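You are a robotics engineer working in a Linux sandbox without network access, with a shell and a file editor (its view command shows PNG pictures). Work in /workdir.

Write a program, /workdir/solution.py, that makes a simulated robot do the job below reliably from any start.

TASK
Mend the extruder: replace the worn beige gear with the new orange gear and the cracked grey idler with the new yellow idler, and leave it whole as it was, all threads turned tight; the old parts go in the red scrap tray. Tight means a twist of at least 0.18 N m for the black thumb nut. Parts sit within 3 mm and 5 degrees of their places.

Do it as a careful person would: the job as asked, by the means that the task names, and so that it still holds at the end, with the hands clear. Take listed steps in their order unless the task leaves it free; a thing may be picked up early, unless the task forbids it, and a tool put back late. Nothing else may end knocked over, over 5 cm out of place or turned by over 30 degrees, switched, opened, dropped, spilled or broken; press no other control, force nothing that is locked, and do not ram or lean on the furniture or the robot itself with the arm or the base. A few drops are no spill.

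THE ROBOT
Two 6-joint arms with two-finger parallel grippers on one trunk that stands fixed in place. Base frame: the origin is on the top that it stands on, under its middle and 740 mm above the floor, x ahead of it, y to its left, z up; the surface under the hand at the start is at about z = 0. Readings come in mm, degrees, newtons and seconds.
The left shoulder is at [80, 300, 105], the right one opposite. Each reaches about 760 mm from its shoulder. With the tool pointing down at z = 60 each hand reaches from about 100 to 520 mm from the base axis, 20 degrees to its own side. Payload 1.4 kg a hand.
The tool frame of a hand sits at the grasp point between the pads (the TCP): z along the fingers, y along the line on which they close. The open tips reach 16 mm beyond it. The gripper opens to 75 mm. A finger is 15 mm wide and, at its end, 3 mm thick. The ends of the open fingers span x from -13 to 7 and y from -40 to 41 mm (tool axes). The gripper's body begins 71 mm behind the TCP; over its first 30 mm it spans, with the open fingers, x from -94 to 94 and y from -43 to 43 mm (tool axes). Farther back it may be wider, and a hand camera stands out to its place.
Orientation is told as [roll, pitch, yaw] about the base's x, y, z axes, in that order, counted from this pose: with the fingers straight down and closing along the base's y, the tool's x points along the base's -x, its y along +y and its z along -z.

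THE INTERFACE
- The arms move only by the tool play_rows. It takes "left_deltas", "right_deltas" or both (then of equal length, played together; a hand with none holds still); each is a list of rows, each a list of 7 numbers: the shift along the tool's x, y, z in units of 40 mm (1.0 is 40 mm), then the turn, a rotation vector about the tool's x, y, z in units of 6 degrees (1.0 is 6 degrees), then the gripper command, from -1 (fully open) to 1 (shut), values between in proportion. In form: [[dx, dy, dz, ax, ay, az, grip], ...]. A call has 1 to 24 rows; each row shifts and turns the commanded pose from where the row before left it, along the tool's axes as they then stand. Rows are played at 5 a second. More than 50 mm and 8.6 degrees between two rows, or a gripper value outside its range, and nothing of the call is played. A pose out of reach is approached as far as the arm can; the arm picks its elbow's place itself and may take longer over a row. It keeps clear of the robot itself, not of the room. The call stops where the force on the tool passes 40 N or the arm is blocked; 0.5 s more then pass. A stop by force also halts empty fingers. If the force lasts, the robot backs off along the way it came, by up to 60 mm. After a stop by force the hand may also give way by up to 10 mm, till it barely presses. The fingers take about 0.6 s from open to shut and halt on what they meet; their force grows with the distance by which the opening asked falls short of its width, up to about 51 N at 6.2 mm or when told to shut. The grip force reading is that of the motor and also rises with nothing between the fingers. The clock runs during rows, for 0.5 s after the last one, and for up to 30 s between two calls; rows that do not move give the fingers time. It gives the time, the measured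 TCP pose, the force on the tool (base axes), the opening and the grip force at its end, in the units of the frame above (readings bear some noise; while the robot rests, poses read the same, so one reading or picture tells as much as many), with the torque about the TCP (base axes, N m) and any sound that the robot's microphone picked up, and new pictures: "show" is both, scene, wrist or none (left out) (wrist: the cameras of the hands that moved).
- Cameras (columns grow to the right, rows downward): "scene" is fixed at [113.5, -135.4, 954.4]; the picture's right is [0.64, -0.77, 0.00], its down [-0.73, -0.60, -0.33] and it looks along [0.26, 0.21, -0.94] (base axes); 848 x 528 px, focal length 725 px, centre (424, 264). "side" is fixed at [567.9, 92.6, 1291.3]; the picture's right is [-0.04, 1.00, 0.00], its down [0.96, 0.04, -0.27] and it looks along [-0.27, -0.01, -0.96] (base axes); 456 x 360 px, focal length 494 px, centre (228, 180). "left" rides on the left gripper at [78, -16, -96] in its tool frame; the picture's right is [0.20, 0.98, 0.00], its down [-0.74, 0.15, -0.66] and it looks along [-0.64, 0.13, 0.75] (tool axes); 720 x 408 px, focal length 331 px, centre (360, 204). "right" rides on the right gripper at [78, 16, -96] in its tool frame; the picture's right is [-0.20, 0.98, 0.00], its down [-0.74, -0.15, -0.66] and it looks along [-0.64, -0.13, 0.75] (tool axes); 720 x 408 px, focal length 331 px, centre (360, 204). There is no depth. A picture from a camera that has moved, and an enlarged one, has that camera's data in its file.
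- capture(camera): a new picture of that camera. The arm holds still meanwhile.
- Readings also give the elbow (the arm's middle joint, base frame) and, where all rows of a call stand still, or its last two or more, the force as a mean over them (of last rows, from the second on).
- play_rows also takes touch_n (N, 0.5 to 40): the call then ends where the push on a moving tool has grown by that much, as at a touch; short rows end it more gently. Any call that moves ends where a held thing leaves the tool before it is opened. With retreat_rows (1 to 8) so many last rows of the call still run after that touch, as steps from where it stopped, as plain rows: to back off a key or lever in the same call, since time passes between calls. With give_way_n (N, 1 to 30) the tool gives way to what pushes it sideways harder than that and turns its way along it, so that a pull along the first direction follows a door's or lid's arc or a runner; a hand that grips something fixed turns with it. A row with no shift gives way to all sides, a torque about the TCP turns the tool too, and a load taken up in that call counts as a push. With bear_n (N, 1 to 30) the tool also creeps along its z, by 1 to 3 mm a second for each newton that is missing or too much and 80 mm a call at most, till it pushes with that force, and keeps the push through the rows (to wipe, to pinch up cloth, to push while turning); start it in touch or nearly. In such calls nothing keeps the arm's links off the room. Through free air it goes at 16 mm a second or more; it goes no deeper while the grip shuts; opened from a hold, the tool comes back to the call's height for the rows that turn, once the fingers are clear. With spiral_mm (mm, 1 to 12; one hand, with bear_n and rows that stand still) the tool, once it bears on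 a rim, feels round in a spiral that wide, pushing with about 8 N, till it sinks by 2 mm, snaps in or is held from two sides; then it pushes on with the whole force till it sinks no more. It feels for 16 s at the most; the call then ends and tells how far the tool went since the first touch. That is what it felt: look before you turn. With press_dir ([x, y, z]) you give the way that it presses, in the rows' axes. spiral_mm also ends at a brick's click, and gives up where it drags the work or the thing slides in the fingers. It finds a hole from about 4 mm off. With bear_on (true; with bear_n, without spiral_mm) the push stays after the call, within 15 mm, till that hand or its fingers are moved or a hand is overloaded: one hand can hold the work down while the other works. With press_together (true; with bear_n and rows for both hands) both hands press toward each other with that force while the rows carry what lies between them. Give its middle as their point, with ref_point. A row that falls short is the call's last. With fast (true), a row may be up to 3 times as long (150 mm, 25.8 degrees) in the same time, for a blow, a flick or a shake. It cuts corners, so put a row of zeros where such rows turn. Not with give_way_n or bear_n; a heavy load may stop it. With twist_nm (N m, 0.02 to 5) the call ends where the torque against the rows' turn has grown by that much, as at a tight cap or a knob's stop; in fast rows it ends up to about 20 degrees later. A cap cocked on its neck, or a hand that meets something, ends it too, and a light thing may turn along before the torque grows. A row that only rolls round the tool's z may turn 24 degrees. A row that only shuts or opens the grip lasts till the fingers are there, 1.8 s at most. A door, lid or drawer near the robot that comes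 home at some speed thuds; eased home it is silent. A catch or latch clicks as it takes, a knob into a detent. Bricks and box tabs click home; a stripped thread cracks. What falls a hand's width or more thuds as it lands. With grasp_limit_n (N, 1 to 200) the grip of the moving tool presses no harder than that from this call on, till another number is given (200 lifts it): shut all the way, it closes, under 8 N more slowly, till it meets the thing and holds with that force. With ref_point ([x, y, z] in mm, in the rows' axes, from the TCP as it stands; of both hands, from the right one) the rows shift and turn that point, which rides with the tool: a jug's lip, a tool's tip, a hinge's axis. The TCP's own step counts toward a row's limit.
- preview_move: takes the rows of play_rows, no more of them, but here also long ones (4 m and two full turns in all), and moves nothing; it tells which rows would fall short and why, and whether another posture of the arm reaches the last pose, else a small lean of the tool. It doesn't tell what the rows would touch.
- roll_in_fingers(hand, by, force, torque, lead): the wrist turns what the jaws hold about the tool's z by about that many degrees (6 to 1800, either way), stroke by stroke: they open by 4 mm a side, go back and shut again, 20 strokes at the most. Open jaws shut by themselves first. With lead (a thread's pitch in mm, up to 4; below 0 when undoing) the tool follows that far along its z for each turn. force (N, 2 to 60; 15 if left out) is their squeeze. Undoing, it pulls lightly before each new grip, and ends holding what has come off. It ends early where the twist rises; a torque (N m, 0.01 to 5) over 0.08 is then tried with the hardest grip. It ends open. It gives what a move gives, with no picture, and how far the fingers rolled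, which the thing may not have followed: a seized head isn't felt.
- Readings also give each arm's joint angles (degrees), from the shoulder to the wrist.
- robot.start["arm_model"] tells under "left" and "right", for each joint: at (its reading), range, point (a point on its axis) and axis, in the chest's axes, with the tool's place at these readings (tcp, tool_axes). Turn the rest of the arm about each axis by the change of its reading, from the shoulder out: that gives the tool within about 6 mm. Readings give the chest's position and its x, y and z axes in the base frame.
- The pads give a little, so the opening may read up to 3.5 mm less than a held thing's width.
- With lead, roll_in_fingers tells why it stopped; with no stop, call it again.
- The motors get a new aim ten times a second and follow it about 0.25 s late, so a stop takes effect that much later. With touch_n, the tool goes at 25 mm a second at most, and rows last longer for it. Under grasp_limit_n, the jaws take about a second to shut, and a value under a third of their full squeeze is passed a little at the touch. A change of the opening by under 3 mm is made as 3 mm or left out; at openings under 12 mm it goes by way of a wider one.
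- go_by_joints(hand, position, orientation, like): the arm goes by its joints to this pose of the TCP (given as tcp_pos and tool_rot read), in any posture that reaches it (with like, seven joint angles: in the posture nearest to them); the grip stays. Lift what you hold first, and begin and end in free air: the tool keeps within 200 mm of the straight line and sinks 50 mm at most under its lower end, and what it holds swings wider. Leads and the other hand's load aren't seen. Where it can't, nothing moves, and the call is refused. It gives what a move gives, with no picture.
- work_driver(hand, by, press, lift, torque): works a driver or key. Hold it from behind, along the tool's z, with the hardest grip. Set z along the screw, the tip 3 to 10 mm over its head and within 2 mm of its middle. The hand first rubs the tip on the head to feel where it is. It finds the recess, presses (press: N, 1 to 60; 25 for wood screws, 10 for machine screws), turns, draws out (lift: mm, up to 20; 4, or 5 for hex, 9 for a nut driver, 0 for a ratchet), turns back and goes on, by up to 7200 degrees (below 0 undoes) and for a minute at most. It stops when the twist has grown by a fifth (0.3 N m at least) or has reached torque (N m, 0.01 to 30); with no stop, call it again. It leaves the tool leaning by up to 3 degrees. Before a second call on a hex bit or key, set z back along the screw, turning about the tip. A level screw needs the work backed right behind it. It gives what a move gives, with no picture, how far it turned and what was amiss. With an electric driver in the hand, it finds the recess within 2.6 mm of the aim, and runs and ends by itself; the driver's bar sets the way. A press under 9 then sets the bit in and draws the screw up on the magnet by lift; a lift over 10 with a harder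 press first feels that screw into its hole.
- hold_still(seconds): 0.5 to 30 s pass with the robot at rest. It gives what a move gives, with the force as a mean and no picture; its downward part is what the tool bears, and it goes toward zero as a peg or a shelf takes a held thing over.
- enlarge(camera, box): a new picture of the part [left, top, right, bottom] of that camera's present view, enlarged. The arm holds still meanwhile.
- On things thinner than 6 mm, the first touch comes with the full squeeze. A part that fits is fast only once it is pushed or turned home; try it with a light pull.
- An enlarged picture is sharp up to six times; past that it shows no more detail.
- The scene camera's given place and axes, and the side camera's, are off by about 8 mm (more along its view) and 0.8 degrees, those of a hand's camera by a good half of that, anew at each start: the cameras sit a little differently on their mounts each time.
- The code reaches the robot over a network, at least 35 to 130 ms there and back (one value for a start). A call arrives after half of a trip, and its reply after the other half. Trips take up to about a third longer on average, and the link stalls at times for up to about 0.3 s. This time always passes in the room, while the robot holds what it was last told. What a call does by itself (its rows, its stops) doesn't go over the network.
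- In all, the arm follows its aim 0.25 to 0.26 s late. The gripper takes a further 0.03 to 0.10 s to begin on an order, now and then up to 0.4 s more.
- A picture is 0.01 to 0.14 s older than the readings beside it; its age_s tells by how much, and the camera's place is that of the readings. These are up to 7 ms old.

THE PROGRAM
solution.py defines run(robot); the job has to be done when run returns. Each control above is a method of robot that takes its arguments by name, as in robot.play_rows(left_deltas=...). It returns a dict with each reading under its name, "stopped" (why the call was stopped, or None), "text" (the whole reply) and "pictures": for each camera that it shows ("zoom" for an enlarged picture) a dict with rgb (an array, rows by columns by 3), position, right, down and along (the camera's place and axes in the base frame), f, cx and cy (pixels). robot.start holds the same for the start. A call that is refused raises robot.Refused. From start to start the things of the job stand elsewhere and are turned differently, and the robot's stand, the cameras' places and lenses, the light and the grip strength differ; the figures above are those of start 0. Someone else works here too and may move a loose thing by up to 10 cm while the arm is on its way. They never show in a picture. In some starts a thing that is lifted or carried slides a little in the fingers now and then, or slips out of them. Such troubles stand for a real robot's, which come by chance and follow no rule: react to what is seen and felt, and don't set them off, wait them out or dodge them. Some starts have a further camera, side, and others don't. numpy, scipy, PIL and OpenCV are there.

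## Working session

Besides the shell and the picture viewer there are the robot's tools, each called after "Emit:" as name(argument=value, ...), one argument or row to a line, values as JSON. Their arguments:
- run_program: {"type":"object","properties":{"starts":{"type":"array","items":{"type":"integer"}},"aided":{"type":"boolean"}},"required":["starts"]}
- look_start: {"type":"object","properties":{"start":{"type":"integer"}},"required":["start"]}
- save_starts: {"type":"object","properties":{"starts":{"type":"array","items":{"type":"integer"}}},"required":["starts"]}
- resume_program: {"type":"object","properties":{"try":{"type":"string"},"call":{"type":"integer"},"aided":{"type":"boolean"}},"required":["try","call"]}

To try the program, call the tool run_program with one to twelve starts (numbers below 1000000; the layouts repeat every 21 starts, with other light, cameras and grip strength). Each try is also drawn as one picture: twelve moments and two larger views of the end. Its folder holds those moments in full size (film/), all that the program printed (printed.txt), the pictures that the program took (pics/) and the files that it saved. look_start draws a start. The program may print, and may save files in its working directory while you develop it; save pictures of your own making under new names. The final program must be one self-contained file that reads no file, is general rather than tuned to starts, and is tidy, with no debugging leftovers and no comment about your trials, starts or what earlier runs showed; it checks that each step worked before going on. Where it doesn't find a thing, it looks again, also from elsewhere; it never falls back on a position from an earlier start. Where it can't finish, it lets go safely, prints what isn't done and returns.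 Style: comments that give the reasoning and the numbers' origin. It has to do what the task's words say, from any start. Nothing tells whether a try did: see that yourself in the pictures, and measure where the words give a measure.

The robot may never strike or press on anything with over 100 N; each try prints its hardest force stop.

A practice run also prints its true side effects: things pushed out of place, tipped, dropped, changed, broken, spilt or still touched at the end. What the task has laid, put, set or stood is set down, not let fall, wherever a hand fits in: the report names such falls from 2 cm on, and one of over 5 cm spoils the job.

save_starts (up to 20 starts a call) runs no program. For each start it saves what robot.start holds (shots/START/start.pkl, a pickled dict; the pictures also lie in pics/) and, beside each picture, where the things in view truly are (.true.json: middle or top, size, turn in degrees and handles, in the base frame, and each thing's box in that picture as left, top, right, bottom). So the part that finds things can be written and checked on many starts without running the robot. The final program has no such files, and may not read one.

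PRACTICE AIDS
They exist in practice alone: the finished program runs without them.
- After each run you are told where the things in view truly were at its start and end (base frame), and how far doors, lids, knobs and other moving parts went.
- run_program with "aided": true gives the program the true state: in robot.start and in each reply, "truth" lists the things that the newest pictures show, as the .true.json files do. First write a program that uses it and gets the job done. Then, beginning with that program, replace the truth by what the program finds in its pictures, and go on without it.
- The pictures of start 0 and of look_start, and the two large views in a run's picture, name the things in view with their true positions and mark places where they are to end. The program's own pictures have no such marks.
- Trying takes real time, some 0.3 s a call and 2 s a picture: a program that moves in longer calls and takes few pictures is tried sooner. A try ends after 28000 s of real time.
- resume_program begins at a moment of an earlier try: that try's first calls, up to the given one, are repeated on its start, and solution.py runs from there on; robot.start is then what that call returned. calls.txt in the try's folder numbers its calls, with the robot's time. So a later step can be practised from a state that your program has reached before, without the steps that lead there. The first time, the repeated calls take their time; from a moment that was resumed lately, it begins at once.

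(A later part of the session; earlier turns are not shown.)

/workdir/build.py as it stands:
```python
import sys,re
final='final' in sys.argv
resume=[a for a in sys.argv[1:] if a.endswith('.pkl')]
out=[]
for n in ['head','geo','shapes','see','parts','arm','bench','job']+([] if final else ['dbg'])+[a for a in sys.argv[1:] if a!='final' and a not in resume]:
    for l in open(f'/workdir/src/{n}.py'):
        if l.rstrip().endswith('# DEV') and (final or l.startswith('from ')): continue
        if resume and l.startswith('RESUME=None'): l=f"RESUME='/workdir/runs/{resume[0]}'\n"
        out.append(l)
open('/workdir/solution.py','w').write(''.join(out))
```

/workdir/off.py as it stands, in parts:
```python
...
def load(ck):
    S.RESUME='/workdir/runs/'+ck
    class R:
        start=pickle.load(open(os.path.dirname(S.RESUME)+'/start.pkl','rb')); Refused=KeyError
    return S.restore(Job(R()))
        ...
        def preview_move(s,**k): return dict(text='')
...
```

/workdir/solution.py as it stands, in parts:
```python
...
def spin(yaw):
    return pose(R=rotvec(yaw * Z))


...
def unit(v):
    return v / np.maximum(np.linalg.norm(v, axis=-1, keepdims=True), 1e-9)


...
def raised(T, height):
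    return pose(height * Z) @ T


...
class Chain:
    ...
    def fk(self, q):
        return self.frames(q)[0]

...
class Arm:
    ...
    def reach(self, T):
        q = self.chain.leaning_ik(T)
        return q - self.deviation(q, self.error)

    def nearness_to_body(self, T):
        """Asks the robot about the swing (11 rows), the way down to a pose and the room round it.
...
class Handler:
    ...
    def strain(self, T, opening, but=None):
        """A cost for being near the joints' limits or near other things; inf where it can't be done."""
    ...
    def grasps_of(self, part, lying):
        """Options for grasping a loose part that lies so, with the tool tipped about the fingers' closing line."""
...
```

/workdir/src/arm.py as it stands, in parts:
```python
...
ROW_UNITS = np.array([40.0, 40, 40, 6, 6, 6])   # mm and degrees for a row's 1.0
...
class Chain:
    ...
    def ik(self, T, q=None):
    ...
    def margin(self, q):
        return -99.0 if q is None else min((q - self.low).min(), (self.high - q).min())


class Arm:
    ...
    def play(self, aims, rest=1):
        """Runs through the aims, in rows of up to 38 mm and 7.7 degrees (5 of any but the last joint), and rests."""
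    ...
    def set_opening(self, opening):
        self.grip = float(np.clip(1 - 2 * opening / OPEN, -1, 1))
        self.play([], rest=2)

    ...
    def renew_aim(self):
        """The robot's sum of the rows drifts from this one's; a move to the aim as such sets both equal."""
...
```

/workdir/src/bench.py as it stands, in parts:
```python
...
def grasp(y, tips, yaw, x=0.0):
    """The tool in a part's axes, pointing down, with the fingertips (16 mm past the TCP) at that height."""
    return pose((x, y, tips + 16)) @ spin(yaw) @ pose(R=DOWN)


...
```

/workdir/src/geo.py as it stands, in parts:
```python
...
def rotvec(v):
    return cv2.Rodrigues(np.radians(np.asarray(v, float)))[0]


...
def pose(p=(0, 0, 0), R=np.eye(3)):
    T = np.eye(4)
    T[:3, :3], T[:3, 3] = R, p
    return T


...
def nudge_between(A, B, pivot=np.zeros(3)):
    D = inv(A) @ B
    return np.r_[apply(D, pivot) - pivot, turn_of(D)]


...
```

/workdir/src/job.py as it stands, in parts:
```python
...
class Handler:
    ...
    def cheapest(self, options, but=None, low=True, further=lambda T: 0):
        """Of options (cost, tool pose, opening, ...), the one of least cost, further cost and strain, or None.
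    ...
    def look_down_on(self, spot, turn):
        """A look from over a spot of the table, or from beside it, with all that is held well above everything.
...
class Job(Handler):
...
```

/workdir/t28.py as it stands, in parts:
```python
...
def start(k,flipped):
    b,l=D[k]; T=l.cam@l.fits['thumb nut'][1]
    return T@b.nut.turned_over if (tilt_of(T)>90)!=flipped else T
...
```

```bash
cd /workdir && ls runs/065_start116/pics | sed -n '20,50p' | tr '\n' ' '; python3 -c "
import pickle,numpy as np
s=pickle.load(open('shots/0/start.pkl','rb'))
m=s['arm_model']['left']
for k in m: print(k,np.round(m[k],1).tolist())
"
```

```text
019_left.png 021_left.json 021_left.png 027_left.json 027_left.png 035_left.json 035_left.png 042_left.json 042_left.png 051_left.json 051_left.png 052_zoom.json 052_zoom.png 151_left.json 151_left.png 152_zoom.json 152_zoom.png 160_left.json 160_left.png 168_left.json 168_left.png 175_left.json 175_left.png 177_left.json 177_left.png 179_left.json 179_left.png 181_left.json 181_left.png 183_left.json 183_left.png at [0.6, 25.2, 0.0, 76.3, 79.3, 89.3, 0.7]
range [[-148.0, 173.0], [-88.0, 118.0], [0.0, 0.0], [2.0, 175.0], [-88.0, 88.0], [2.0, 178.0], [-118.0, 118.0]]
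point [[60.0, 300.0, -40.9], [80.0, 299.8, 0.0], [80.0, 299.8, 0.0], [192.5, 298.6, 238.8], [444.6, 295.9, 248.7], [483.0, 295.5, 174.2], [443.0, 295.5, 139.4]]
axis [[0.0, 0.0, -1.0], [0.0, 1.0, 0.0], [0.0, 0.0, 0.0], [0.0, 1.0, 0.0], [0.0, 1.0, 0.0], [1.0, -0.0, -0.0], [0.0, 0.0, 1.0]]Traceback (most recent call last):
  File "<string>", line 5, in <module>
    for k in m: print(k,np.round(m[k],1).tolist())
                        ~~~~~~~~^^^^^^^^
    return _wrapfunc(a, 'round', decimals=decimals, out=out)
    return _wrapit(obj, method, *args, **kwds)
    result = getattr(arr, method)(*args, **kwds)
numpy._core._exceptions._UFuncOutputCastingError: Cannot cast ufunc 'multiply' output from dtype('float64') to dtype('bool') with casting rule 'same_kind'
```

```bash
cd /workdir && cp src/exp.py old/exp_onestep.py && cat > src/exp.py <<'EOF'
def run(robot):
    arm=Arm(robot); c=arm.chain
    arm.play([np.array([0, 0, 85, 84, 90, 0])])
    res={}
    rs=np.arange(200,55,-7.0)
    for w in (-110,-90,-60,-30,0,30,60,90,110):
        arm.play([np.array([0, 0, 85, 84, 90, w])]); arm.renew_aim()
        for name,ax,leans in (('in',Y,(-15,0,15,30,45)),('tan',X,(-45,-30,-15,15,30,45))):
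            for lean in leans:
                Ts=[pose(c.base+[r,0,6],rotvec(lean*ax))@grasp(0,0,w) for r in rs]
                poses=[arm.command]+Ts
                rows=[[*nudge_between(A,B)/ROW_UNITS,-1] for A,B in zip(poses,poses[1:])]
                try: text=robot.preview_move(left_deltas=rows)['text']
                except robot.Refused as e: text='REFUSED '+str(e)
                m=re.search(r'row (\d+)',text)
                q=None; lim=None
                for r,T in zip(rs,Ts):
                    q=c.ik(T,q)
                    if c.margin(q)<2: lim=r; break
                say(w,name,lean,'first bad r',rs[int(m[1])-1] if m else None,'joint limit at',lim,None if q is None else q.round(0),'|',text[:230].replace('\n',' / '))
EOF
python3 build.py exp
```

```text
(no output)
```

Emit:
run_program(
  starts=[116],
  aided=true,
)

```text
start 116: the program ran to its end; ended at 31 s after 118 calls; force stops 0; side effects: none; picture: runs/066_start116/film.png
truly, at the start (base frame, mm): orange gear middle [184.0, 184.0, 12.0], turned 14.0 degrees; yellow idler middle [365.0, 323.0, 11.0], turned 44.0 degrees; extruder cover middle [280.0, 120.0, 84.0], turned -90.0 degrees; black thumb nut middle [280.0, 130.0, 94.0], turned -90.0 degrees; worn beige gear middle [280.0, 130.0, 67.0], turned -90.0 degrees; cracked grey idler middle [280.0, 155.0, 73.0], turned -90.0 degrees; red scrap tray top [295.0, -28.0, 4.0], turned -90.0 degrees; fan bridge middle [425.0, -330.0, 23.0], turned -90.0 degrees; bridge rest middle [425.0, -330.0, 6.0], turned -90.0 degrees; stepper driver middle [340.0, -178.0, 18.0], turned -90.0 degrees; controller leaflet middle [579.0, -330.0, 133.0], turned -90.0 degrees; spares board middle [256.0, 317.0,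 11.0], turned -87.0 degrees; stepper driver middle [290.0, -178.0, 18.0], turned -90.0 degrees; stepper driver middle [340.0, -126.0, 18.0], turned -90.0 degrees; driver holder middle [290.0, -152.0, 6.0], turned -90.0 degrees; extruder leaflet middle [603.0, 218.0, 133.0], turned -87.0 degrees
truly, at the end (base frame, mm): orange gear middle [184.0, 184.0, 12.0], turned 14.0 degrees; yellow idler middle [365.0, 323.0, 11.0], turned 44.0 degrees; extruder cover middle [280.0, 120.0, 84.0], turned -90.0 degrees; black thumb nut middle [280.0, 130.0, 94.0], turned -90.0 degrees; worn beige gear middle [280.0, 130.0, 67.0], turned -90.0 degrees; cracked grey idler middle [280.0, 155.0, 73.0], turned -90.0 degrees; red scrap tray top [295.0, -28.0, 4.0], turned -90.0 degrees; fan bridge middle [425.0, -330.0, 23.0], turned -90.0 degrees; bridge rest middle [425.0, -330.0, 6.0], turned -90.0 degrees; stepper driver middle [340.0, -178.0, 18.0], turned -90.0 degrees; controller leaflet middle [579.0, -330.0, 133.0], turned -90.0 degrees; stepper driver middle [290.0, -178.0, 18.0], turned -90.0 degrees; stepper driver middle [340.0, -126.0, 18.0], turned -90.0 degrees; driver holder middle [290.0, -152.0, 6.0], turned -90.0 degrees; stepper driver middle [290.0, -126.0, 18.0], turned -90.0 degrees; steel thumb nut middle [235.0, -178.0, 13.0], turned -90.0 degrees
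```

```bash
cd /workdir && cp old/v11/solution_final.py solution.py; d=$(ls -d runs/066*); head -3 $d/log.txt; cut -d'|' -f1 $d/log.txt | sed 's/first bad r//; s/joint limit at/lim/; s/\.00//g; s/  */ /g'
```

```text
  play 7 [ 0.27  0.73 -0.64 -0.5  -0.37  0.65] [3.9, -0.5, 3.5] 0.06 75.00 None 
  play 16 [ 0.15  0.73 -0.37 -0.29 -0.2   0.76] [2.7, -2.4, 1.8] 0.07 75.00 None 
  resync [ 0.13  0.73 -0.37 -0.29 -0.28  0.34] None 
 play 7 [ 0.27 0.73 -0.64 -0.5 -0.37 0.65] [3.9, -0.5, 3.5] 0.06 75 None 
 play 16 [ 0.15 0.73 -0.37 -0.29 -0.2 0.76] [2.7, -2.4, 1.8] 0.07 75 None 
 resync [ 0.13 0.73 -0.37 -0.29 -0.28 0.34] None 
-110 in -15 144 lim None [ 92. -60. 160. 81. 105. -18.] 
-110 in 0 137 lim None [ 43. -53. 157. 76. 90. -67.] 
-110 in 15 116 lim None [ 24. -33. 153. 74. 84. -87.] 
-110 in 30 88 lim None [ 17. -13. 147. 75. 82. -95.] 
-110 in 45 200 lim 200 [ 7. 32. 104. 89. 85. -105.] 
-110 tan -45 200 lim 200 [ -28. 2. 135. 68. 52. -147.] 
-110 tan -30 200 lim 200 [ -17. -9. 138. 60. 61. -129.] 
-110 tan -15 144 lim 81 [ -6. -50. 156. 76. 75. -117.] 
-110 tan 15 130 lim None [ 63. -33. 156. 70. 97. -46.] 
-110 tan 30 123 lim None [ 71. -10. 153. 66. 100. -37.] 
-110 tan 45 116 lim None [ 74. 11. 148. 66. 101. -31.] 
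 play 4 [ 0.17 0.65 -0.28 -0.37 -0.2 -1.02] [3.4, 0.0, 2.4] -0.05 75 None 
 resync [ 0.17 0.67 -0.29 -0.37 -0.2 -0.51] None 
-90 in -15 130 lim None [ 74. -61. 160. 77. 104. -17.] 
-90 in 0 123 lim None [ 36. -48. 156. 72. 90. -54.] 
-90 in 15 102 lim None [ 22. -28. 151. 71. 84. -68.] 
-90 in 30 81 lim None [ 16. -8. 145. 72. 82. -76.] 
-90 in 45 200 lim 200 [ 8. 35. 101. 89. 85. -85.] 
-90 tan -45 200 lim 200 [ -26. 4. 132. 68. 51. -125.] 
-90 tan -30 123 lim 123 [ -23. -24. 148. 68. 63. -116.] 
-90 tan -15 123 lim None [ -4. -53. 156. 78. 75. -95.] 
-90 tan 15 116 lim None [ 56. -30. 155. 68. 98. -33.] 
-90 tan 30 109 lim None [ 65. -9. 151. 65. 102. -22.] 
-90 tan 45 102 lim None [ 69. 12. 146. 65. 104. -15.] 
 play 5 [ 0.18 0.73 -0.39 -0.3 -0.23 -0.95] [4.2, -0.6, 1.7] -0.03 75 None 
 resync [ 0.15 0.76 -0.45 -0.23 -0.3 -0.56] None 
-60 in -15 123 lim None [ 48. -62. 159. 73. 101. -13.] 
-60 in 0 116 lim None [ 25. -43. 155. 68. 90. -35.] 
-60 in 15 95 lim None [ 17. -22. 149. 67. 86. -44.] 
-60 in 30 67 lim None [ 13. -2. 143. 69. 84. -49.] 
-60 in 45 60 lim 200 [ 6. 39. 97. 88. 86. -56.] 
-60 tan -45 102 lim 74 [ -47. -9. 148. 78. 61. -116.] 
-60 tan -30 116 lim None [-35. -31. 153. 77. 66. -99.] 
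-60 tan -15 116 lim None [ -7. -45. 155. 72. 75. -67.] 
-60 tan 15 116 lim None [ 46. -28. 153. 65. 100. -13.] 
-60 tan 30 137 lim None [ 57. -8. 150. 64. 106. 0.] 
-60 tan 45 137 lim None [ 62. 11. 145. 65. 109. 10.] 
 play 5 [ 0.14 0.71 -0.34 -0.27 -0.31 -0.99] [4.5, -1.2, 3.2] -0.08 75 None 
 resync [ 0.19 0.71 -0.32 -0.3 -0.23 -0.54] None 
-30 in -15 186 lim None [ 24. -62. 158. 70. 96. -7.] 
-30 in 0 151 lim None [ 13. -39. 154. 65. 90. -17.] 
-30 in 15 116 lim None [ 9. -18. 148. 65. 88. -22.] 
-30 in 30 81 lim None [ 7. 2. 142. 67. 87. -24.] 
-30 in 45 None lim 200 [ 4. 43. 95. 88. 88. -27.] 
-30 tan -45 102 lim None [-49. -5. 147. 74. 62. -89.] 
-30 tan -30 95 lim None [-36. -23. 151. 71. 66. -70.] 
-30 tan -15 116 lim None [-15. -37. 153. 68. 76. -45.] 
-30 tan 15 158 lim None [ 35. -28. 153. 65. 102. 6.] 
-30 tan 30 151 lim None [ 48. -11. 149. 65. 109. 22.] 
-30 tan 45 123 lim None [ 56. 8. 145. 67. 113. 34.] 
 play 5 [ 0.2 0.75 -0.38 -0.27 -0.27 -0.89] [3.5, -0.6, 0.4] -0.08 75 None 
 resync [ 0.2 0.75 -0.38 -0.27 -0.27 -0.4 ] None 
0 in -15 193 lim None [ 0. -62. 158. 70. 90. 0.] 
0 in 0 158 lim None [ 0. -38. 153. 65. 90. 0.] 
0 in 15 123 lim None [ 0. -17. 148. 64. 90. 0.] 
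0 in 30 88 lim None [ 0. 3. 141. 66. 90. 0.] 
0 in 45 60 lim 200 [ 0. 44. 94. 88. 90. -0.] 
0 tan -45 102 lim None [-51. 2. 146. 70. 64. -60.] 
0 tan -30 144 lim None [-41. -16. 150. 67. 68. -45.] 
0 tan -15 158 lim None [-24. -32. 153. 65. 76. -25.] 
0 tan 15 137 lim None [ 24. -32. 153. 65. 104. 25.] 
0 tan 30 60 lim None [ 41. -16. 150. 67. 112. 45.] 
0 tan 45 60 lim None [ 51. 2. 146. 70. 116. 60.] 
 play 5 [ 0.18 0.71 -0.32 -0.31 -0.23 -0.67] [1.9, -0.4, 1.4] -0.08 75 None 
 resync [ 0.2 0.71 -0.33 -0.31 -0.22 -0.65] None 
30 in -15 137 lim None [-24. -62. 158. 70. 84. 7.] 
30 in 0 95 lim None [-13. -39. 154. 65. 90. 17.] 
30 in 15 60 lim None [ -9. -18. 148. 65. 92. 22.] 
30 in 30 None lim None [ -7. 2. 142. 67. 93. 24.] 
30 in 45 None lim 200 [-4. 43. 95. 88. 93. 27.] 
30 tan -45 137 lim None [-56. 8. 145. 67. 67. -34.] 
30 tan -30 137 lim None [-48. -11. 149. 65. 71. -22.] 
30 tan -15 116 lim None [-35. -28. 153. 65. 78. -6.] 
30 tan 15 88 lim None [ 15. -37. 153. 68. 104. 45.] 
30 tan 30 95 lim None [ 36. -23. 151. 71. 114. 70.] 
30 tan 45 88 lim None [ 49. -5. 147. 74. 118. 89.] 
 play 5 [ 0.14 0.74 -0.34 -0.26 -0.33 -1.08] [4.0, -0.5, 2.6] -0.07 75 None 
 resync [ 0.14 0.66 -0.27 -0.34 -0.32 -0.78] None 
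60 in -15 123 lim None [-48. -62. 159. 73. 79. 13.] 
60 in 0 116 lim None [-25. -43. 155. 68. 90. 35.] 
60 in 15 88 lim None [-17. -22. 149. 67. 94. 44.] 
60 in 30 67 lim None [-13. -2. 143. 69. 96. 49.] 
60 in 45 67 lim 200 [-6. 39. 97. 88. 94. 56.] 
60 tan -45 95 lim None [-62. 11. 145. 65. 71. -10.] 
60 tan -30 95 lim None [-57. -8. 150. 64. 74. -0.] 
60 tan -15 95 lim None [-46. -28. 153. 65. 80. 13.] 
60 tan 15 116 lim None [ 7. -45. 155. 72. 105. 67.] 
60 tan 30 116 lim None [ 35. -31. 153. 77. 114. 99.] 
60 tan 45 102 lim 74 [ 47. -9. 148. 78. 119. 116.] 
 play 5 [ 0.18 0.72 -0.32 -0.29 -0.27 -0.89] [2.9, -0.7, 1.4] -0.04 75 None 
 resync [ 0.16 0.72 -0.33 -0.28 -0.3 -0.5 ] None 
90 in -15 137 lim None [-74. -61. 160. 77. 76. 17.] 
90 in 0 123 lim None [-36. -48. 156. 72. 90. 54.] 
90 in 15 102 lim None [-22. -28. 151. 71. 96. 68.] 
90 in 30 81 lim None [-16. -8. 145. 72. 98. 76.] 
90 in 45 200 lim 200 [ -8. 35. 101. 89. 95. 85.] 
90 tan -45 102 lim None [-69. 12. 146. 65. 76. 15.] 
90 tan -30 109 lim None [-65. -9. 151. 65. 78. 22.] 
90 tan -15 123 lim None [-56. -30. 155. 68. 82. 33.] 
90 tan 15 123 lim None [ 4. -53. 156. 78. 105. 95.] 
90 tan 30 123 lim 123 [ 23. -24. 148. 68. 117. 116.] 
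90 tan 45 200 lim 200 [ 26. 4. 132. 68. 129. 125.] 
 play 4 [ 0.22 0.78 -0.44 -0.22 -0.26 -0.83] [2.5, 0.0, 1.5] -0.04 75 None 
 resync [ 0.19 0.75 -0.4 -0.25 -0.31 -0.54] None 
110 in -15 144 lim None [-92. -60. 160. 81. 75. 18.] 
110 in 0 137 lim None [-43. -53. 157. 76. 90. 67.] 
110 in 15 109 lim None [-24. -33. 153. 74. 96. 87.] 
110 in 30 88 lim None [-17. -13. 147. 75. 98. 95.] 
110 in 45 200 lim 200 [ -7. 32. 104. 89. 95. 105.] 
110 tan -45 116 lim None [-74. 11. 148. 66. 79. 31.] 
110 tan -30 123 lim None [-70. -10. 153. 66. 80. 37.] 
110 tan -15 123 lim None [-63. -33. 156. 70. 83. 47.] 
110 tan 15 137 lim 81 [ 6. -50. 156. 76. 105. 116.] 
110 tan 30 200 lim 200 [ 17. -9. 138. 60. 119. 129.] 
110 tan 45 200 lim 200 [ 28. 2. 135. 68. 128. 147.] 
```

```bash
cd /workdir && grep CHECKPOINT runs/064_start95/log.txt | head -5 | cut -c1-170; grep -n "DEV" src/arm.py | cut -c1-200; d=$(ls -d runs/066*); cut -d'|' -f2 $d/log.txt | sed -n '4,6p;30,32p'
```

```text
CHECKPOINT call 35 t 54.90 stack ['old gear', 'old idler', 'cover', 'thumb nut'] held None real 50.32
CHECKPOINT call 118 t 219.50 stack ['old gear', 'old idler', 'cover'] held thumb nut real 237.14
CHECKPOINT call 129 t 241.80 stack ['old gear', 'old idler', 'cover'] held None real 263.07
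CHECKPOINT call 145 t 264.20 stack ['old gear', 'old idler'] held cover real 283.92
CHECKPOINT call 156 t 281.80 stack ['old gear', 'old idler'] held None real 304.00
1:from parts import *  # DEV
166:        if 'fall short' in text: say('  preview', T[:3, 3], ends[1], text[:200])  # DEV
203:            say('  play', len(rows), self.q - self.aim, reply['left_force'], reply['left_ft_torque'][2], self.opening, reply['stopped'], extra(reply))  # DEV
233:        except self.robot.Refused as e:  # DEV
234:            say('  resync refused', e)  # DEV
235:            return  # DEV
238:        say('  resync', self.q - q, self.reply['stopped'], extra(self.reply))  # DEV
281:        say('  miss', miss)  # DEV
 left hand would fall short: row 9, 10, 11, 12, 13, 14, 15, 16, 17, 18, 19, 20, 21 (row 9: the arm would meet the robot's body; short by 9.0 mm and 0.0 degrees; no clear posture reaches the last pose from here)
 left hand would fall short: row 10, 11, 12, 13, 14, 15, 16, 17, 18, 19, 20, 21 (row 10: the arm would meet the robot's body; short by 3.0 mm and 0.0 degrees; no clear posture reaches the last pose from here)
 left hand would fall short: row 13, 14, 15, 16, 17, 18, 19, 20, 21 (row 13: the arm would meet the robot's body; short by 4.0 mm and 0.0 degrees; no clear posture reaches the last pose from here)
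 left hand would fall short: row 12, 13, 14, 15, 16, 17, 18, 19, 20, 21 (row 12: the arm would meet the robot's body; short by 4.0 mm and 0.0 degrees; no clear posture reaches the last pose from here)
 left hand would fall short: row 13, 14, 15, 16, 17, 18, 19, 20, 21 (row 13: the arm would meet the robot's body; short by 4.0 mm and 0.0 degrees; no clear posture reaches the last pose from here)
 left hand would fall short: row 16, 17, 18, 19, 20, 21 (row 16: the arm would meet the robot's body; short by 5.0 mm and 0.0 degrees; no clear posture reaches the last pose from here)
```

```bash
cd /workdir && cat > t40.py <<'EOF'
# offline: which of the own checks turn down grasps of a nut on edge near the foot
from off import *
j=load('064_start95/ck129.pkl'); b=j.bench; a=j.arm; c=a.chain
nut=b.nut; nut.tumbled=True
b.new_gear.pose=None
for yaw in range(0,360,45):
    nut.pose=pose((101,188,12.7))@spin(yaw)@pose(R=rotvec(90*X))@pose((0,0,-8))
    opts=sorted(j.grasps_of(nut,nut.pose),key=lambda o:o[0])
    ok=[o for o in opts if j.strain(o[1],o[2],nut)<np.inf]
    ok2=[o for o in ok if a.nearness_to_body(o[1])<np.inf]
    out=unit((nut.pose[:3,3]-c.base)*[1,1,0])
    inl=lambda o:np.degrees(np.arcsin(-o[1][:3,2]@out))
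    print(yaw,len(opts),len(ok),len(ok2),'inward lean max',[round(max(map(inl,s),default=-99)) for s in (opts,ok,ok2)])
    for o in sorted(ok2,key=lambda o:-inl(o))[:2]:
        T=o[1]; top=a.travel_height-T[2,3]
        for h in (top,top/2,0):
            q=a.reach(raised(T,h)); print('    ',round(o[0]),round(inl(o)),round(h),q.round(0),(c.fk(q)[:3,3]-c.base).round(0))
EOF
python3 build.py && time python3 t40.py; cp old/v11/solution_final.py solution.py
```

```text
0 68 6 6 inward lean max [41, 33, 33]
     33 33 131 [ 72.   2.  97.  84.  87. -20.] [  77. -214.  152.]
     33 33 66 [ 72.   8. 118.  84.  86. -20.] [  43. -125.   82.]
     33 33 0 [ 72.  16. 126.  68.  86. -20.] [  43. -126.   17.]
     32 28 132 [ 79.  -1. 101.  83.  98.  -5.] [  66. -202.  151.]
     32 28 66 [ 80.   5. 120.  82.  94.  -6.] [  39. -125.   82.]
     32 28 0 [ 80.  12. 129.  66.  94.  -6.] [  39. -125.   16.]
45 68 6 6 inward lean max [40, 33, 33]
     34 33 131 [65.  1. 97. 84. 89. 27.] [  77. -216.  153.]
     34 33 66 [ 65.   8. 118.  84.  92.  27.] [  44. -127.   81.]
     34 33 0 [ 65.  15. 126.  69.  92.  27.] [  44. -127.   16.]
     35 27 131 [ 67.  -4. 102.  83.  93.  29.] [  68. -197.  152.]
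     35 27 66 [ 67.   1. 121.  81.  94.  29.] [  43. -127.   82.]
     35 27 0 [ 67.   8. 130.  65.  94.  29.] [  43. -127.   17.]
90 68 36 36 inward lean max [29, 29, 29]
     45 29 128 [ 90. -10. 109.  84.  97. -85.] [  66. -209.  153.]
     45 29 64 [ 91.  -6. 124.  84.  91. -86.] [  45. -146.   86.]
     45 29 0 [ 91.   1. 135.  71.  89. -86.] [  39. -127.   22.]
     45 29 128 [ 68.  -8. 104.  83.  99.  73.] [  71. -214.  154.]
     45 29 64 [ 67.  -3. 120.  84. 100.  73.] [  47. -144.   85.]
     45 29 0 [ 67.   4. 131.  70. 101.  73.] [  43. -131.   20.]
135 68 27 27 inward lean max [28, 26, 26]
     44 26 128 [ 70.  -7. 104.  84.  78. -65.] [  76. -201.  154.]
     44 26 64 [ 70.  -3. 120.  83.  77. -65.] [  52. -139.   86.]
     44 26 0 [ 70.   4. 131.  69.  77. -65.] [  47. -126.   22.]
     95 23 131 [ 91.  -7. 108.  84. 101. -41.] [  57. -189.  151.]
     95 23 66 [ 92.  -2. 125.  81.  94. -42.] [  36. -125.   83.]
     95 23 0 [ 92.   5. 134.  65.  94. -42.] [  36. -125.   18.]
180 68 6 6 inward lean max [42, 33, 33]
     98 33 131 [ 72.   2.  97.  84.  87. -20.] [  76. -216.  152.]
     98 33 66 [ 72.   8. 118.  84.  86. -20.] [  43. -127.   82.]
     98 33 0 [ 72.  16. 126.  69.  86. -20.] [  43. -128.   17.]
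     97 28 132 [ 79.  -0. 100.  83.  98.  -5.] [  66. -204.  151.]
     97 28 66 [ 80.   5. 120.  82.  94.  -6.] [  39. -127.   82.]
     97 28 0 [ 80.  13. 128.  66.  94.  -6.] [  39. -127.   16.]
225 68 5 5 inward lean max [40, 33, 33]
     99 33 131 [65.  2. 97. 84. 90. 27.] [  79. -217.  153.]
     99 33 66 [ 65.   8. 118.  84.  92.  27.] [  45. -129.   81.]
     99 33 0 [ 65.  16. 126.  69.  92.  27.] [  45. -129.   16.]
     95 26 131 [ 67.  -3. 102.  83.  93.  29.] [  70. -198.  152.]
     95 26 66 [ 67.   2. 121.  81.  94.  29.] [  44. -128.   82.]
     95 26 0 [ 67.   9. 130.  65.  94.  29.] [  44. -128.   17.]
270 68 36 36 inward lean max [27, 27, 27]
     45 27 128 [ 89. -10. 109.  84.  98. -86.] [  70. -209.  153.]
     45 27 64 [ 90.  -6. 124.  84.  91. -86.] [  47. -146.   86.]
     45 27 0 [ 90.   1. 135.  71.  89. -87.] [  41. -127.   22.]
     45 27 128 [ 67.  -8. 104.  83.  99.  72.] [  74. -213.  154.]
     45 27 64 [ 67.  -3. 120.  84. 101.  72.] [  49. -144.   85.]
     45 27 0 [ 67.   4. 131.  70. 101.  73.] [  45. -131.   20.]
315 68 25 25 inward lean max [28, 28, 28]
     44 28 128 [ 70.  -8. 104.  83.  78. -65.] [  81. -205.  154.]
     44 28 64 [ 70.  -3. 120.  83.  77. -65.] [  53. -137.   86.]
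     44 28 0 [ 70.   4. 131.  69.  77. -65.] [  48. -125.   22.]
     35 21 131 [ 91.  -7. 108.  84. 102. -41.] [  60. -187.  151.]
     35 21 66 [ 92.  -2. 125.  81.  94. -42.] [  38. -124.   83.]
     35 21 0 [ 92.   5. 134.  65.  94. -42.] [  38. -124.   18.]
real	0m7.906s
user	0m7.911s
sys	0m0.170s
```

```bash
cd /workdir && ls runs/065_start116/pics | grep png | sed -n '20,45p' | tr '\n' ' '
```

```text
168_left.png 175_left.png 177_left.png 179_left.png 181_left.png 183_left.png 185_left.png 193_left.png 202_left.png 203_left.png 204_zoom.png 239_left.png 240_left.png 241_zoom.png 275_left.png 276_left.png 277_zoom.png 310_left.png 311_zoom.png 318_left.png 319_zoom.png 323_left.png 337_left.png 338_zoom.png 345_left.png 346_zoom.png 
```

```bash
cd /workdir && cat > src/exp.py <<'EOF'
def sweep(j):
    b=j.bench; a=j.arm; c=a.chain; nut=b.nut; nut.tumbled=True; b.new_gear.pose=None
    import collections
    rows=collections.Counter()
    pm=j.robot.r.preview_move
    def preview(**k):
        r=pm(**k); m=re.search(r'row (\d+): the arm would meet', r['text']); rows[int(m[1]) if m else 0]+=1; return r
    j.robot.preview_move=preview
    j.look_down_on(np.array([101,188,12.]),0)
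    say('SWEEP aim',a.aim.round(0))
    for p in ((101,188),):
      for yaw in range(0,360,45):
        rows.clear()
        nut.pose=pose((*p,12.7))@spin(yaw)@pose(R=rotvec(90*X))@pose((0,0,-8))
        ch=j.cheapest(j.grasps_of(nut,nut.pose),nut)
        say('SWEEP',p,yaw,ch and round(ch[0]),dict(rows))
    raise SystemExit
Job.mend=sweep
EOF
python3 build.py 064_start95/ck129.pkl exp
```

```text
(no output)
```

Emit:
resume_program(
  try="064_start95",
  call=129,
  aided=true,
)

```text
start 95: the program ran to its end; ended at 268 s after 142 calls; force stops 0; side effects: none; picture: runs/067_start95/film.png
truly, at the start (base frame, mm): orange gear middle [184.0, 184.0, 12.0], turned 14.0 degrees; yellow idler middle [365.0, 323.0, 11.0], turned 44.0 degrees; extruder cover middle [280.0, 120.0, 84.0], turned -90.0 degrees; black thumb nut middle [280.0, 130.0, 94.0], turned -90.0 degrees; worn beige gear middle [280.0, 130.0, 67.0], turned -90.0 degrees; cracked grey idler middle [280.0, 155.0, 73.0], turned -90.0 degrees; red scrap tray top [295.0, -28.0, 4.0], turned -90.0 degrees; fan bridge middle [425.0, -330.0, 23.0], turned -90.0 degrees; bridge rest middle [425.0, -330.0, 6.0], turned -90.0 degrees; stepper driver middle [340.0, -178.0, 18.0], turned -90.0 degrees; controller leaflet middle [579.0, -330.0, 133.0], turned -90.0 degrees; spares board middle [256.0, 317.0, 11.0], turned -87.0 degrees; stepper driver middle [290.0, -178.0, 18.0], turned -90.0 degrees; stepper driver middle [340.0, -126.0, 18.0], turned -90.0 degrees; driver holder middle [290.0, -152.0, 6.0], turned -90.0 degrees; extruder leaflet middle [603.0, 218.0, 133.0], turned -87.0 degrees
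truly, at the end (base frame, mm): orange gear middle [184.0, 184.0, 12.0], turned 14.0 degrees; yellow idler middle [365.0, 323.0, 11.0], turned 44.0 degrees; extruder cover middle [280.0, 120.0, 84.0], turned -90.0 degrees; black thumb nut middle [180.0, 72.0, 7.0], turned -157.0 degrees; worn beige gear middle [280.0, 130.0, 67.0], turned -90.0 degrees; cracked grey idler middle [280.0, 155.0, 73.0], turned -90.0 degrees; red scrap tray top [295.0, -28.0, 4.0], turned -90.0 degrees; fan bridge middle [425.0, -330.0, 23.0], turned -90.0 degrees; bridge rest middle [425.0, -330.0, 6.0], turned -90.0 degrees; stepper driver middle [340.0, -178.0, 18.0], turned -90.0 degrees; controller leaflet middle [579.0, -330.0, 133.0], turned -90.0 degrees; stepper driver middle [290.0, -178.0, 18.0], turned -90.0 degrees; stepper driver middle [340.0, -126.0, 18.0], turned -90.0 degrees; motor pinion middle [280.0, 95.0, 60.0], turned to 0.0 degrees (shut 0.0, open 360.0); driver holder middle [290.0, -152.0, 6.0], turned -90.0 degrees; stepper driver middle [290.0, -126.0, 18.0], turned -90.0 degrees
truly, parts that move: motor pinion turns from 0 (shut) to 360 (open) degrees: 0 at the start, 0 to 0 on the way, 0 at the end
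```

```bash
cd /workdir && cp old/v11/solution_final.py solution.py; d=$(ls -d runs/067*); grep SWEEP $d/log.txt; grep preview $d/log.txt | tail -8 | cut -c1-260
```

```text
SWEEP aim [ 53. -29. 125.  82.  90.  56.]
SWEEP (101, 188) 0 34 {20: 3}
SWEEP (101, 188) 45 35 {0: 3}
SWEEP (101, 188) 90 None {14: 34, 13: 2}
SWEEP (101, 188) 135 None {13: 2, 14: 25}
SWEEP (101, 188) 180 45 {17: 1}
SWEEP (101, 188) 225 44 {19: 1}
SWEEP (101, 188) 270 93 {13: 3, 14: 29, 15: 3, 16: 1}
SWEEP (101, 188) 315 None {14: 25}
  preview [103.9  190.9   24.29] [ 67.66 -37.73 136.82  72.42  75.73 -63.83] left hand would fall short: row 14, 15, 16, 17, 18, 19, 20, 21 (row 14: the arm would meet the robot's body; short by 35.0 mm and 0.0 degrees; no clear posture reaches the last pose f
  preview [106.02 188.78  23.9 ] [ 61.14 -21.38 130.4   78.51  70.96 -70.75] left hand would fall short: row 14, 15, 16, 17, 18, 19, 20, 21 (row 14: the arm would meet the robot's body; short by 22.0 mm and 0.0 degrees; no clear posture reaches the last pose f
  preview [106.02 188.78  23.9 ] [ 30.12 -19.86 135.06  80.39  78.78  78.16] left hand would fall short: row 14, 15, 16, 17, 18, 19, 20, 21 (row 14: the arm would meet the robot's body; short by 23.0 mm and 0.0 degrees; no clear posture reaches the last pose f
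  preview [107.16 189.97  23.76] [ 22.65 -16.98 136.4   80.22  74.23  70.41] left hand would fall short: row 14, 15, 16, 17, 18, 19, 20, 21 (row 14: the arm would meet the robot's body; short by 25.0 mm and 0.0 degrees; no clear posture reaches the last pose f
  preview [107.06 189.94  23.57] [ 52.73 -22.2  131.36  79.87  65.21 -79.  ] left hand would fall short: row 14, 15, 16, 17, 18, 19, 20, 21 (row 14: the arm would meet the robot's body; short by 24.0 mm and 0.0 degrees; no clear posture reaches the last pose f
  preview [108.4  191.25  23.63] [ 16.01 -12.94 137.6   80.27  70.28  63.07] left hand would fall short: row 14, 15, 16, 17, 18, 19, 20, 21 (row 14: the arm would meet the robot's body; short by 26.0 mm and 0.0 degrees; no clear posture reaches the last pose f
  preview [108.25 191.2   23.38] [ 44.   -21.55 132.23  82.15  59.76 -88.31] left hand would fall short: row 14, 15, 16, 17, 18, 19, 20, 21 (row 14: the arm would meet the robot's body; short by 25.0 mm and 0.0 degrees; no clear posture reaches the last pose f
  preview [109.38 192.51  22.91] [ 35.63 -19.64 132.99  83.9   54.   -98.63] left hand would fall short: row 14, 15, 16, 17, 18, 19, 20, 21 (row 14: the arm would meet the robot's body; short by 29.0 mm and 1.0 degrees; no clear posture reaches the last pose f
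```

View /workdir/runs/065_start116/pics/203_left.png

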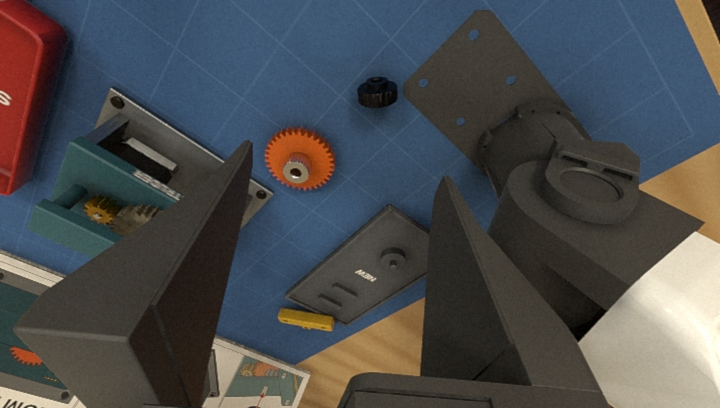

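```bash
cd /workdir && cat > src/exp.py <<'EOF'
def sweep(j):
    b=j.bench; a=j.arm; c=a.chain
    j.look_down_on(np.array([101,188,12.]),0)
    def first(Ts,g):
        poses=[a.command]+Ts
        text=j.robot.preview_move(left_deltas=[[*nudge_between(A,B)/ROW_UNITS,g] for A,B in zip(poses,poses[1:])])['text']
        m=re.search(r'row (\d+)',text); return int(m[1])-1 if m else None
    rs=np.arange(190,75,-5.0)
    for actual,asked in ((75,75),(75,36),(36,36),(3,3)):
        a.set_opening(actual)
        for bearing in (40,70,90):
            out=[]
            for w,lean in ((-90,20),(90,20),(-45,20),(45,20),(15,25)):
                Ts=[pose(c.base)@spin(-bearing)@pose([r,0,6],rotvec(lean*Y))@grasp(0,0,w) for r in rs]
                k=first([raised(Ts[0],60)]+Ts,1-2*asked/75)
                out.append(None if k is None else int(rs[max(k-1,0)]))
            say('SWEEP',actual,asked,bearing,out)
    raise SystemExit
Job.mend=sweep
EOF
python3 build.py 064_start95/ck129.pkl exp
```

```text
(no output)
```

Emit:
resume_program(
  try="064_start95",
  call=129,
  aided=true,
)

```text
start 95: the program ran to its end; ended at 262 s after 74 calls; force stops 0; side effects: none; picture: runs/068_start95/film.png
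truly, at the start (base frame, mm): orange gear middle [184.0, 184.0, 12.0], turned 14.0 degrees; yellow idler middle [365.0, 323.0, 11.0], turned 44.0 degrees; extruder cover middle [280.0, 120.0, 84.0], turned -90.0 degrees; black thumb nut middle [280.0, 130.0, 94.0], turned -90.0 degrees; worn beige gear middle [280.0, 130.0, 67.0], turned -90.0 degrees; cracked grey idler middle [280.0, 155.0, 73.0], turned -90.0 degrees; red scrap tray top [295.0, -28.0, 4.0], turned -90.0 degrees; fan bridge middle [425.0, -330.0, 23.0], turned -90.0 degrees; bridge rest middle [425.0, -330.0, 6.0], turned -90.0 degrees; stepper driver middle [340.0, -178.0, 18.0], turned -90.0 degrees; controller leaflet middle [579.0, -330.0, 133.0], turned -90.0 degrees; spares board middle [256.0, 317.0, 11.0], turned -87.0 degrees; stepper driver middle [290.0, -178.0, 18.0], turned -90.0 degrees; stepper driver middle [340.0, -126.0, 18.0], turned -90.0 degrees; driver holder middle [290.0, -152.0, 6.0], turned -90.0 degrees; extruder leaflet middle [603.0, 218.0, 133.0], turned -87.0 degrees
truly, at the end (base frame, mm): orange gear middle [184.0, 184.0, 12.0], turned 14.0 degrees; yellow idler middle [365.0, 323.0, 11.0], turned 44.0 degrees; extruder cover middle [280.0, 120.0, 84.0], turned -90.0 degrees; black thumb nut middle [180.0, 72.0, 7.0], turned -157.0 degrees; worn beige gear middle [280.0, 130.0, 67.0], turned -90.0 degrees; cracked grey idler middle [280.0, 155.0, 73.0], turned -90.0 degrees; red scrap tray top [295.0, -28.0, 4.0], turned -90.0 degrees; fan bridge middle [425.0, -330.0, 23.0], turned -90.0 degrees; bridge rest middle [425.0, -330.0, 6.0], turned -90.0 degrees; stepper driver middle [340.0, -178.0, 18.0], turned -90.0 degrees; controller leaflet middle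 [579.0, -330.0, 133.0], turned -90.0 degrees; stepper driver middle [290.0, -178.0, 18.0], turned -90.0 degrees; stepper driver middle [340.0, -126.0, 18.0], turned -90.0 degrees; motor pinion middle [280.0, 95.0, 60.0], turned to 0.0 degrees (shut 0.0, open 360.0); driver holder middle [290.0, -152.0, 6.0], turned -90.0 degrees; stepper driver middle [290.0, -126.0, 18.0], turned -90.0 degrees
truly, parts that move: motor pinion turns from 0 (shut) to 360 (open) degrees: 0 at the start, 0 to 0 on the way, 0 at the end
```

```bash
cd /workdir && cp old/v11/solution_final.py solution.py; d=$(ls -d runs/068*); grep SWEEP $d/log.txt
```

```text
SWEEP 75 75 40 [115, 95, 105, None, None]
SWEEP 75 75 70 [140, 140, 130, 85, 85]
SWEEP 75 75 90 [190, 145, 190, 190, 190]
SWEEP 75 36 40 [115, 95, 105, None, None]
SWEEP 75 36 70 [140, 140, 130, 85, 85]
SWEEP 75 36 90 [190, 145, 190, 190, 190]
SWEEP 36 36 40 [100, 80, 80, None, None]
SWEEP 36 36 70 [120, 120, 115, 100, 95]
SWEEP 36 36 90 [190, 125, 190, 120, 190]
SWEEP 3 3 40 [85, None, None, None, None]
SWEEP 3 3 70 [105, 100, 100, 100, 95]
SWEEP 3 3 90 [190, 110, 190, 110, 190]
```

```bash
cd /workdir && grep -n "choice = self.cheapest(self.grasps_of" -B3 -A8 src/job.py && grep -n "def ways_to_lie" -A16 src/job.py && grep -n "def thumb_nut" -A5 src/bench.py
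```

```text
259-        for slack in (3, 3, 3, 4, 5, 6):
260-            if planned_for is None or np.abs(nudge_between(planned_for, part.pose)).max() > 10:
261-                self.failed = failed
262:                choice = self.cheapest(self.grasps_of(part, part.pose), part)
263-                if choice is None:
264-                    raise Trouble(f'there is no room to grasp the {part.name}')
265-                _, T, _, G, width = choice
266-                say('grasp', part.name, choice[0], G[:3, 3], 'lean', 180 - tilt_of(G), 'tool', 180 - tilt_of(T))  # DEV
267-                self.failed = failed + [T]             # it counts as failed until the part is in hand
268-                part.pose = planned_for = T @ inv(G)   # a round part's yaw is taken to suit the grasp
269-                arm.travel(T @ back)
270-                arm.set_opening(width + SLACK)
365:    def ways_to_lie(part, in_hand, width):
366-        """Poses on the table's origin in which a part held like this can be let go with the hand clear of the table:
367-        (the tilt at which it comes to rest, the cost of its toppling and the tool's leaning, pose, hand)."""
368-        for tilt, (rest, (least, most)) in product(np.arange(-175, 181, 5), part.rests.items()):
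369-            lying = pose(R=rotvec(tilt * in_hand[1, :3])) @ pose(-part.shape.middle)
370-            lean = 180 - tilt_of(lying @ inv(in_hand))
371-            # On edge, the idler and the cover stand on their long straight side.
372-            steady = part.is_round or not 45 < abs(tilt) < 135 or lying[2, 1] < -0.5
373-            if least <= abs(tilt) <= most and steady and lean < 75:
374-                lying = raised(lying, -apply(lying, part.shape.points)[:, 2].min())
375-                hand = apply(lying @ inv(in_hand), whole_hand(round(width + SLACK)).points)
376-                if hand[:, 2].min() > -3:
377-                    yield rest, abs(abs(tilt) - rest) / 4 + lean / 8, lying, hand
378-
379-    def free_spot(self):
380-        """The tool's pose for laying the held part on bare mat, as near upright and as it will be seated as may be."""
381-        arm, bench, part = self.arm, self.bench, self.bench.held
70:def thumb_nut():
71-    part = Part('thumb nut', NUT, BLACK, (0, 0, 88), 13, [(grasp(0, 3, -90), 25.4, 0)], True)
72-    part.stands, part.rests = THREAD, {0: (0, 60), 90: (80, 105), 180: (150, 180)}
73-    return part
74-
75-
```

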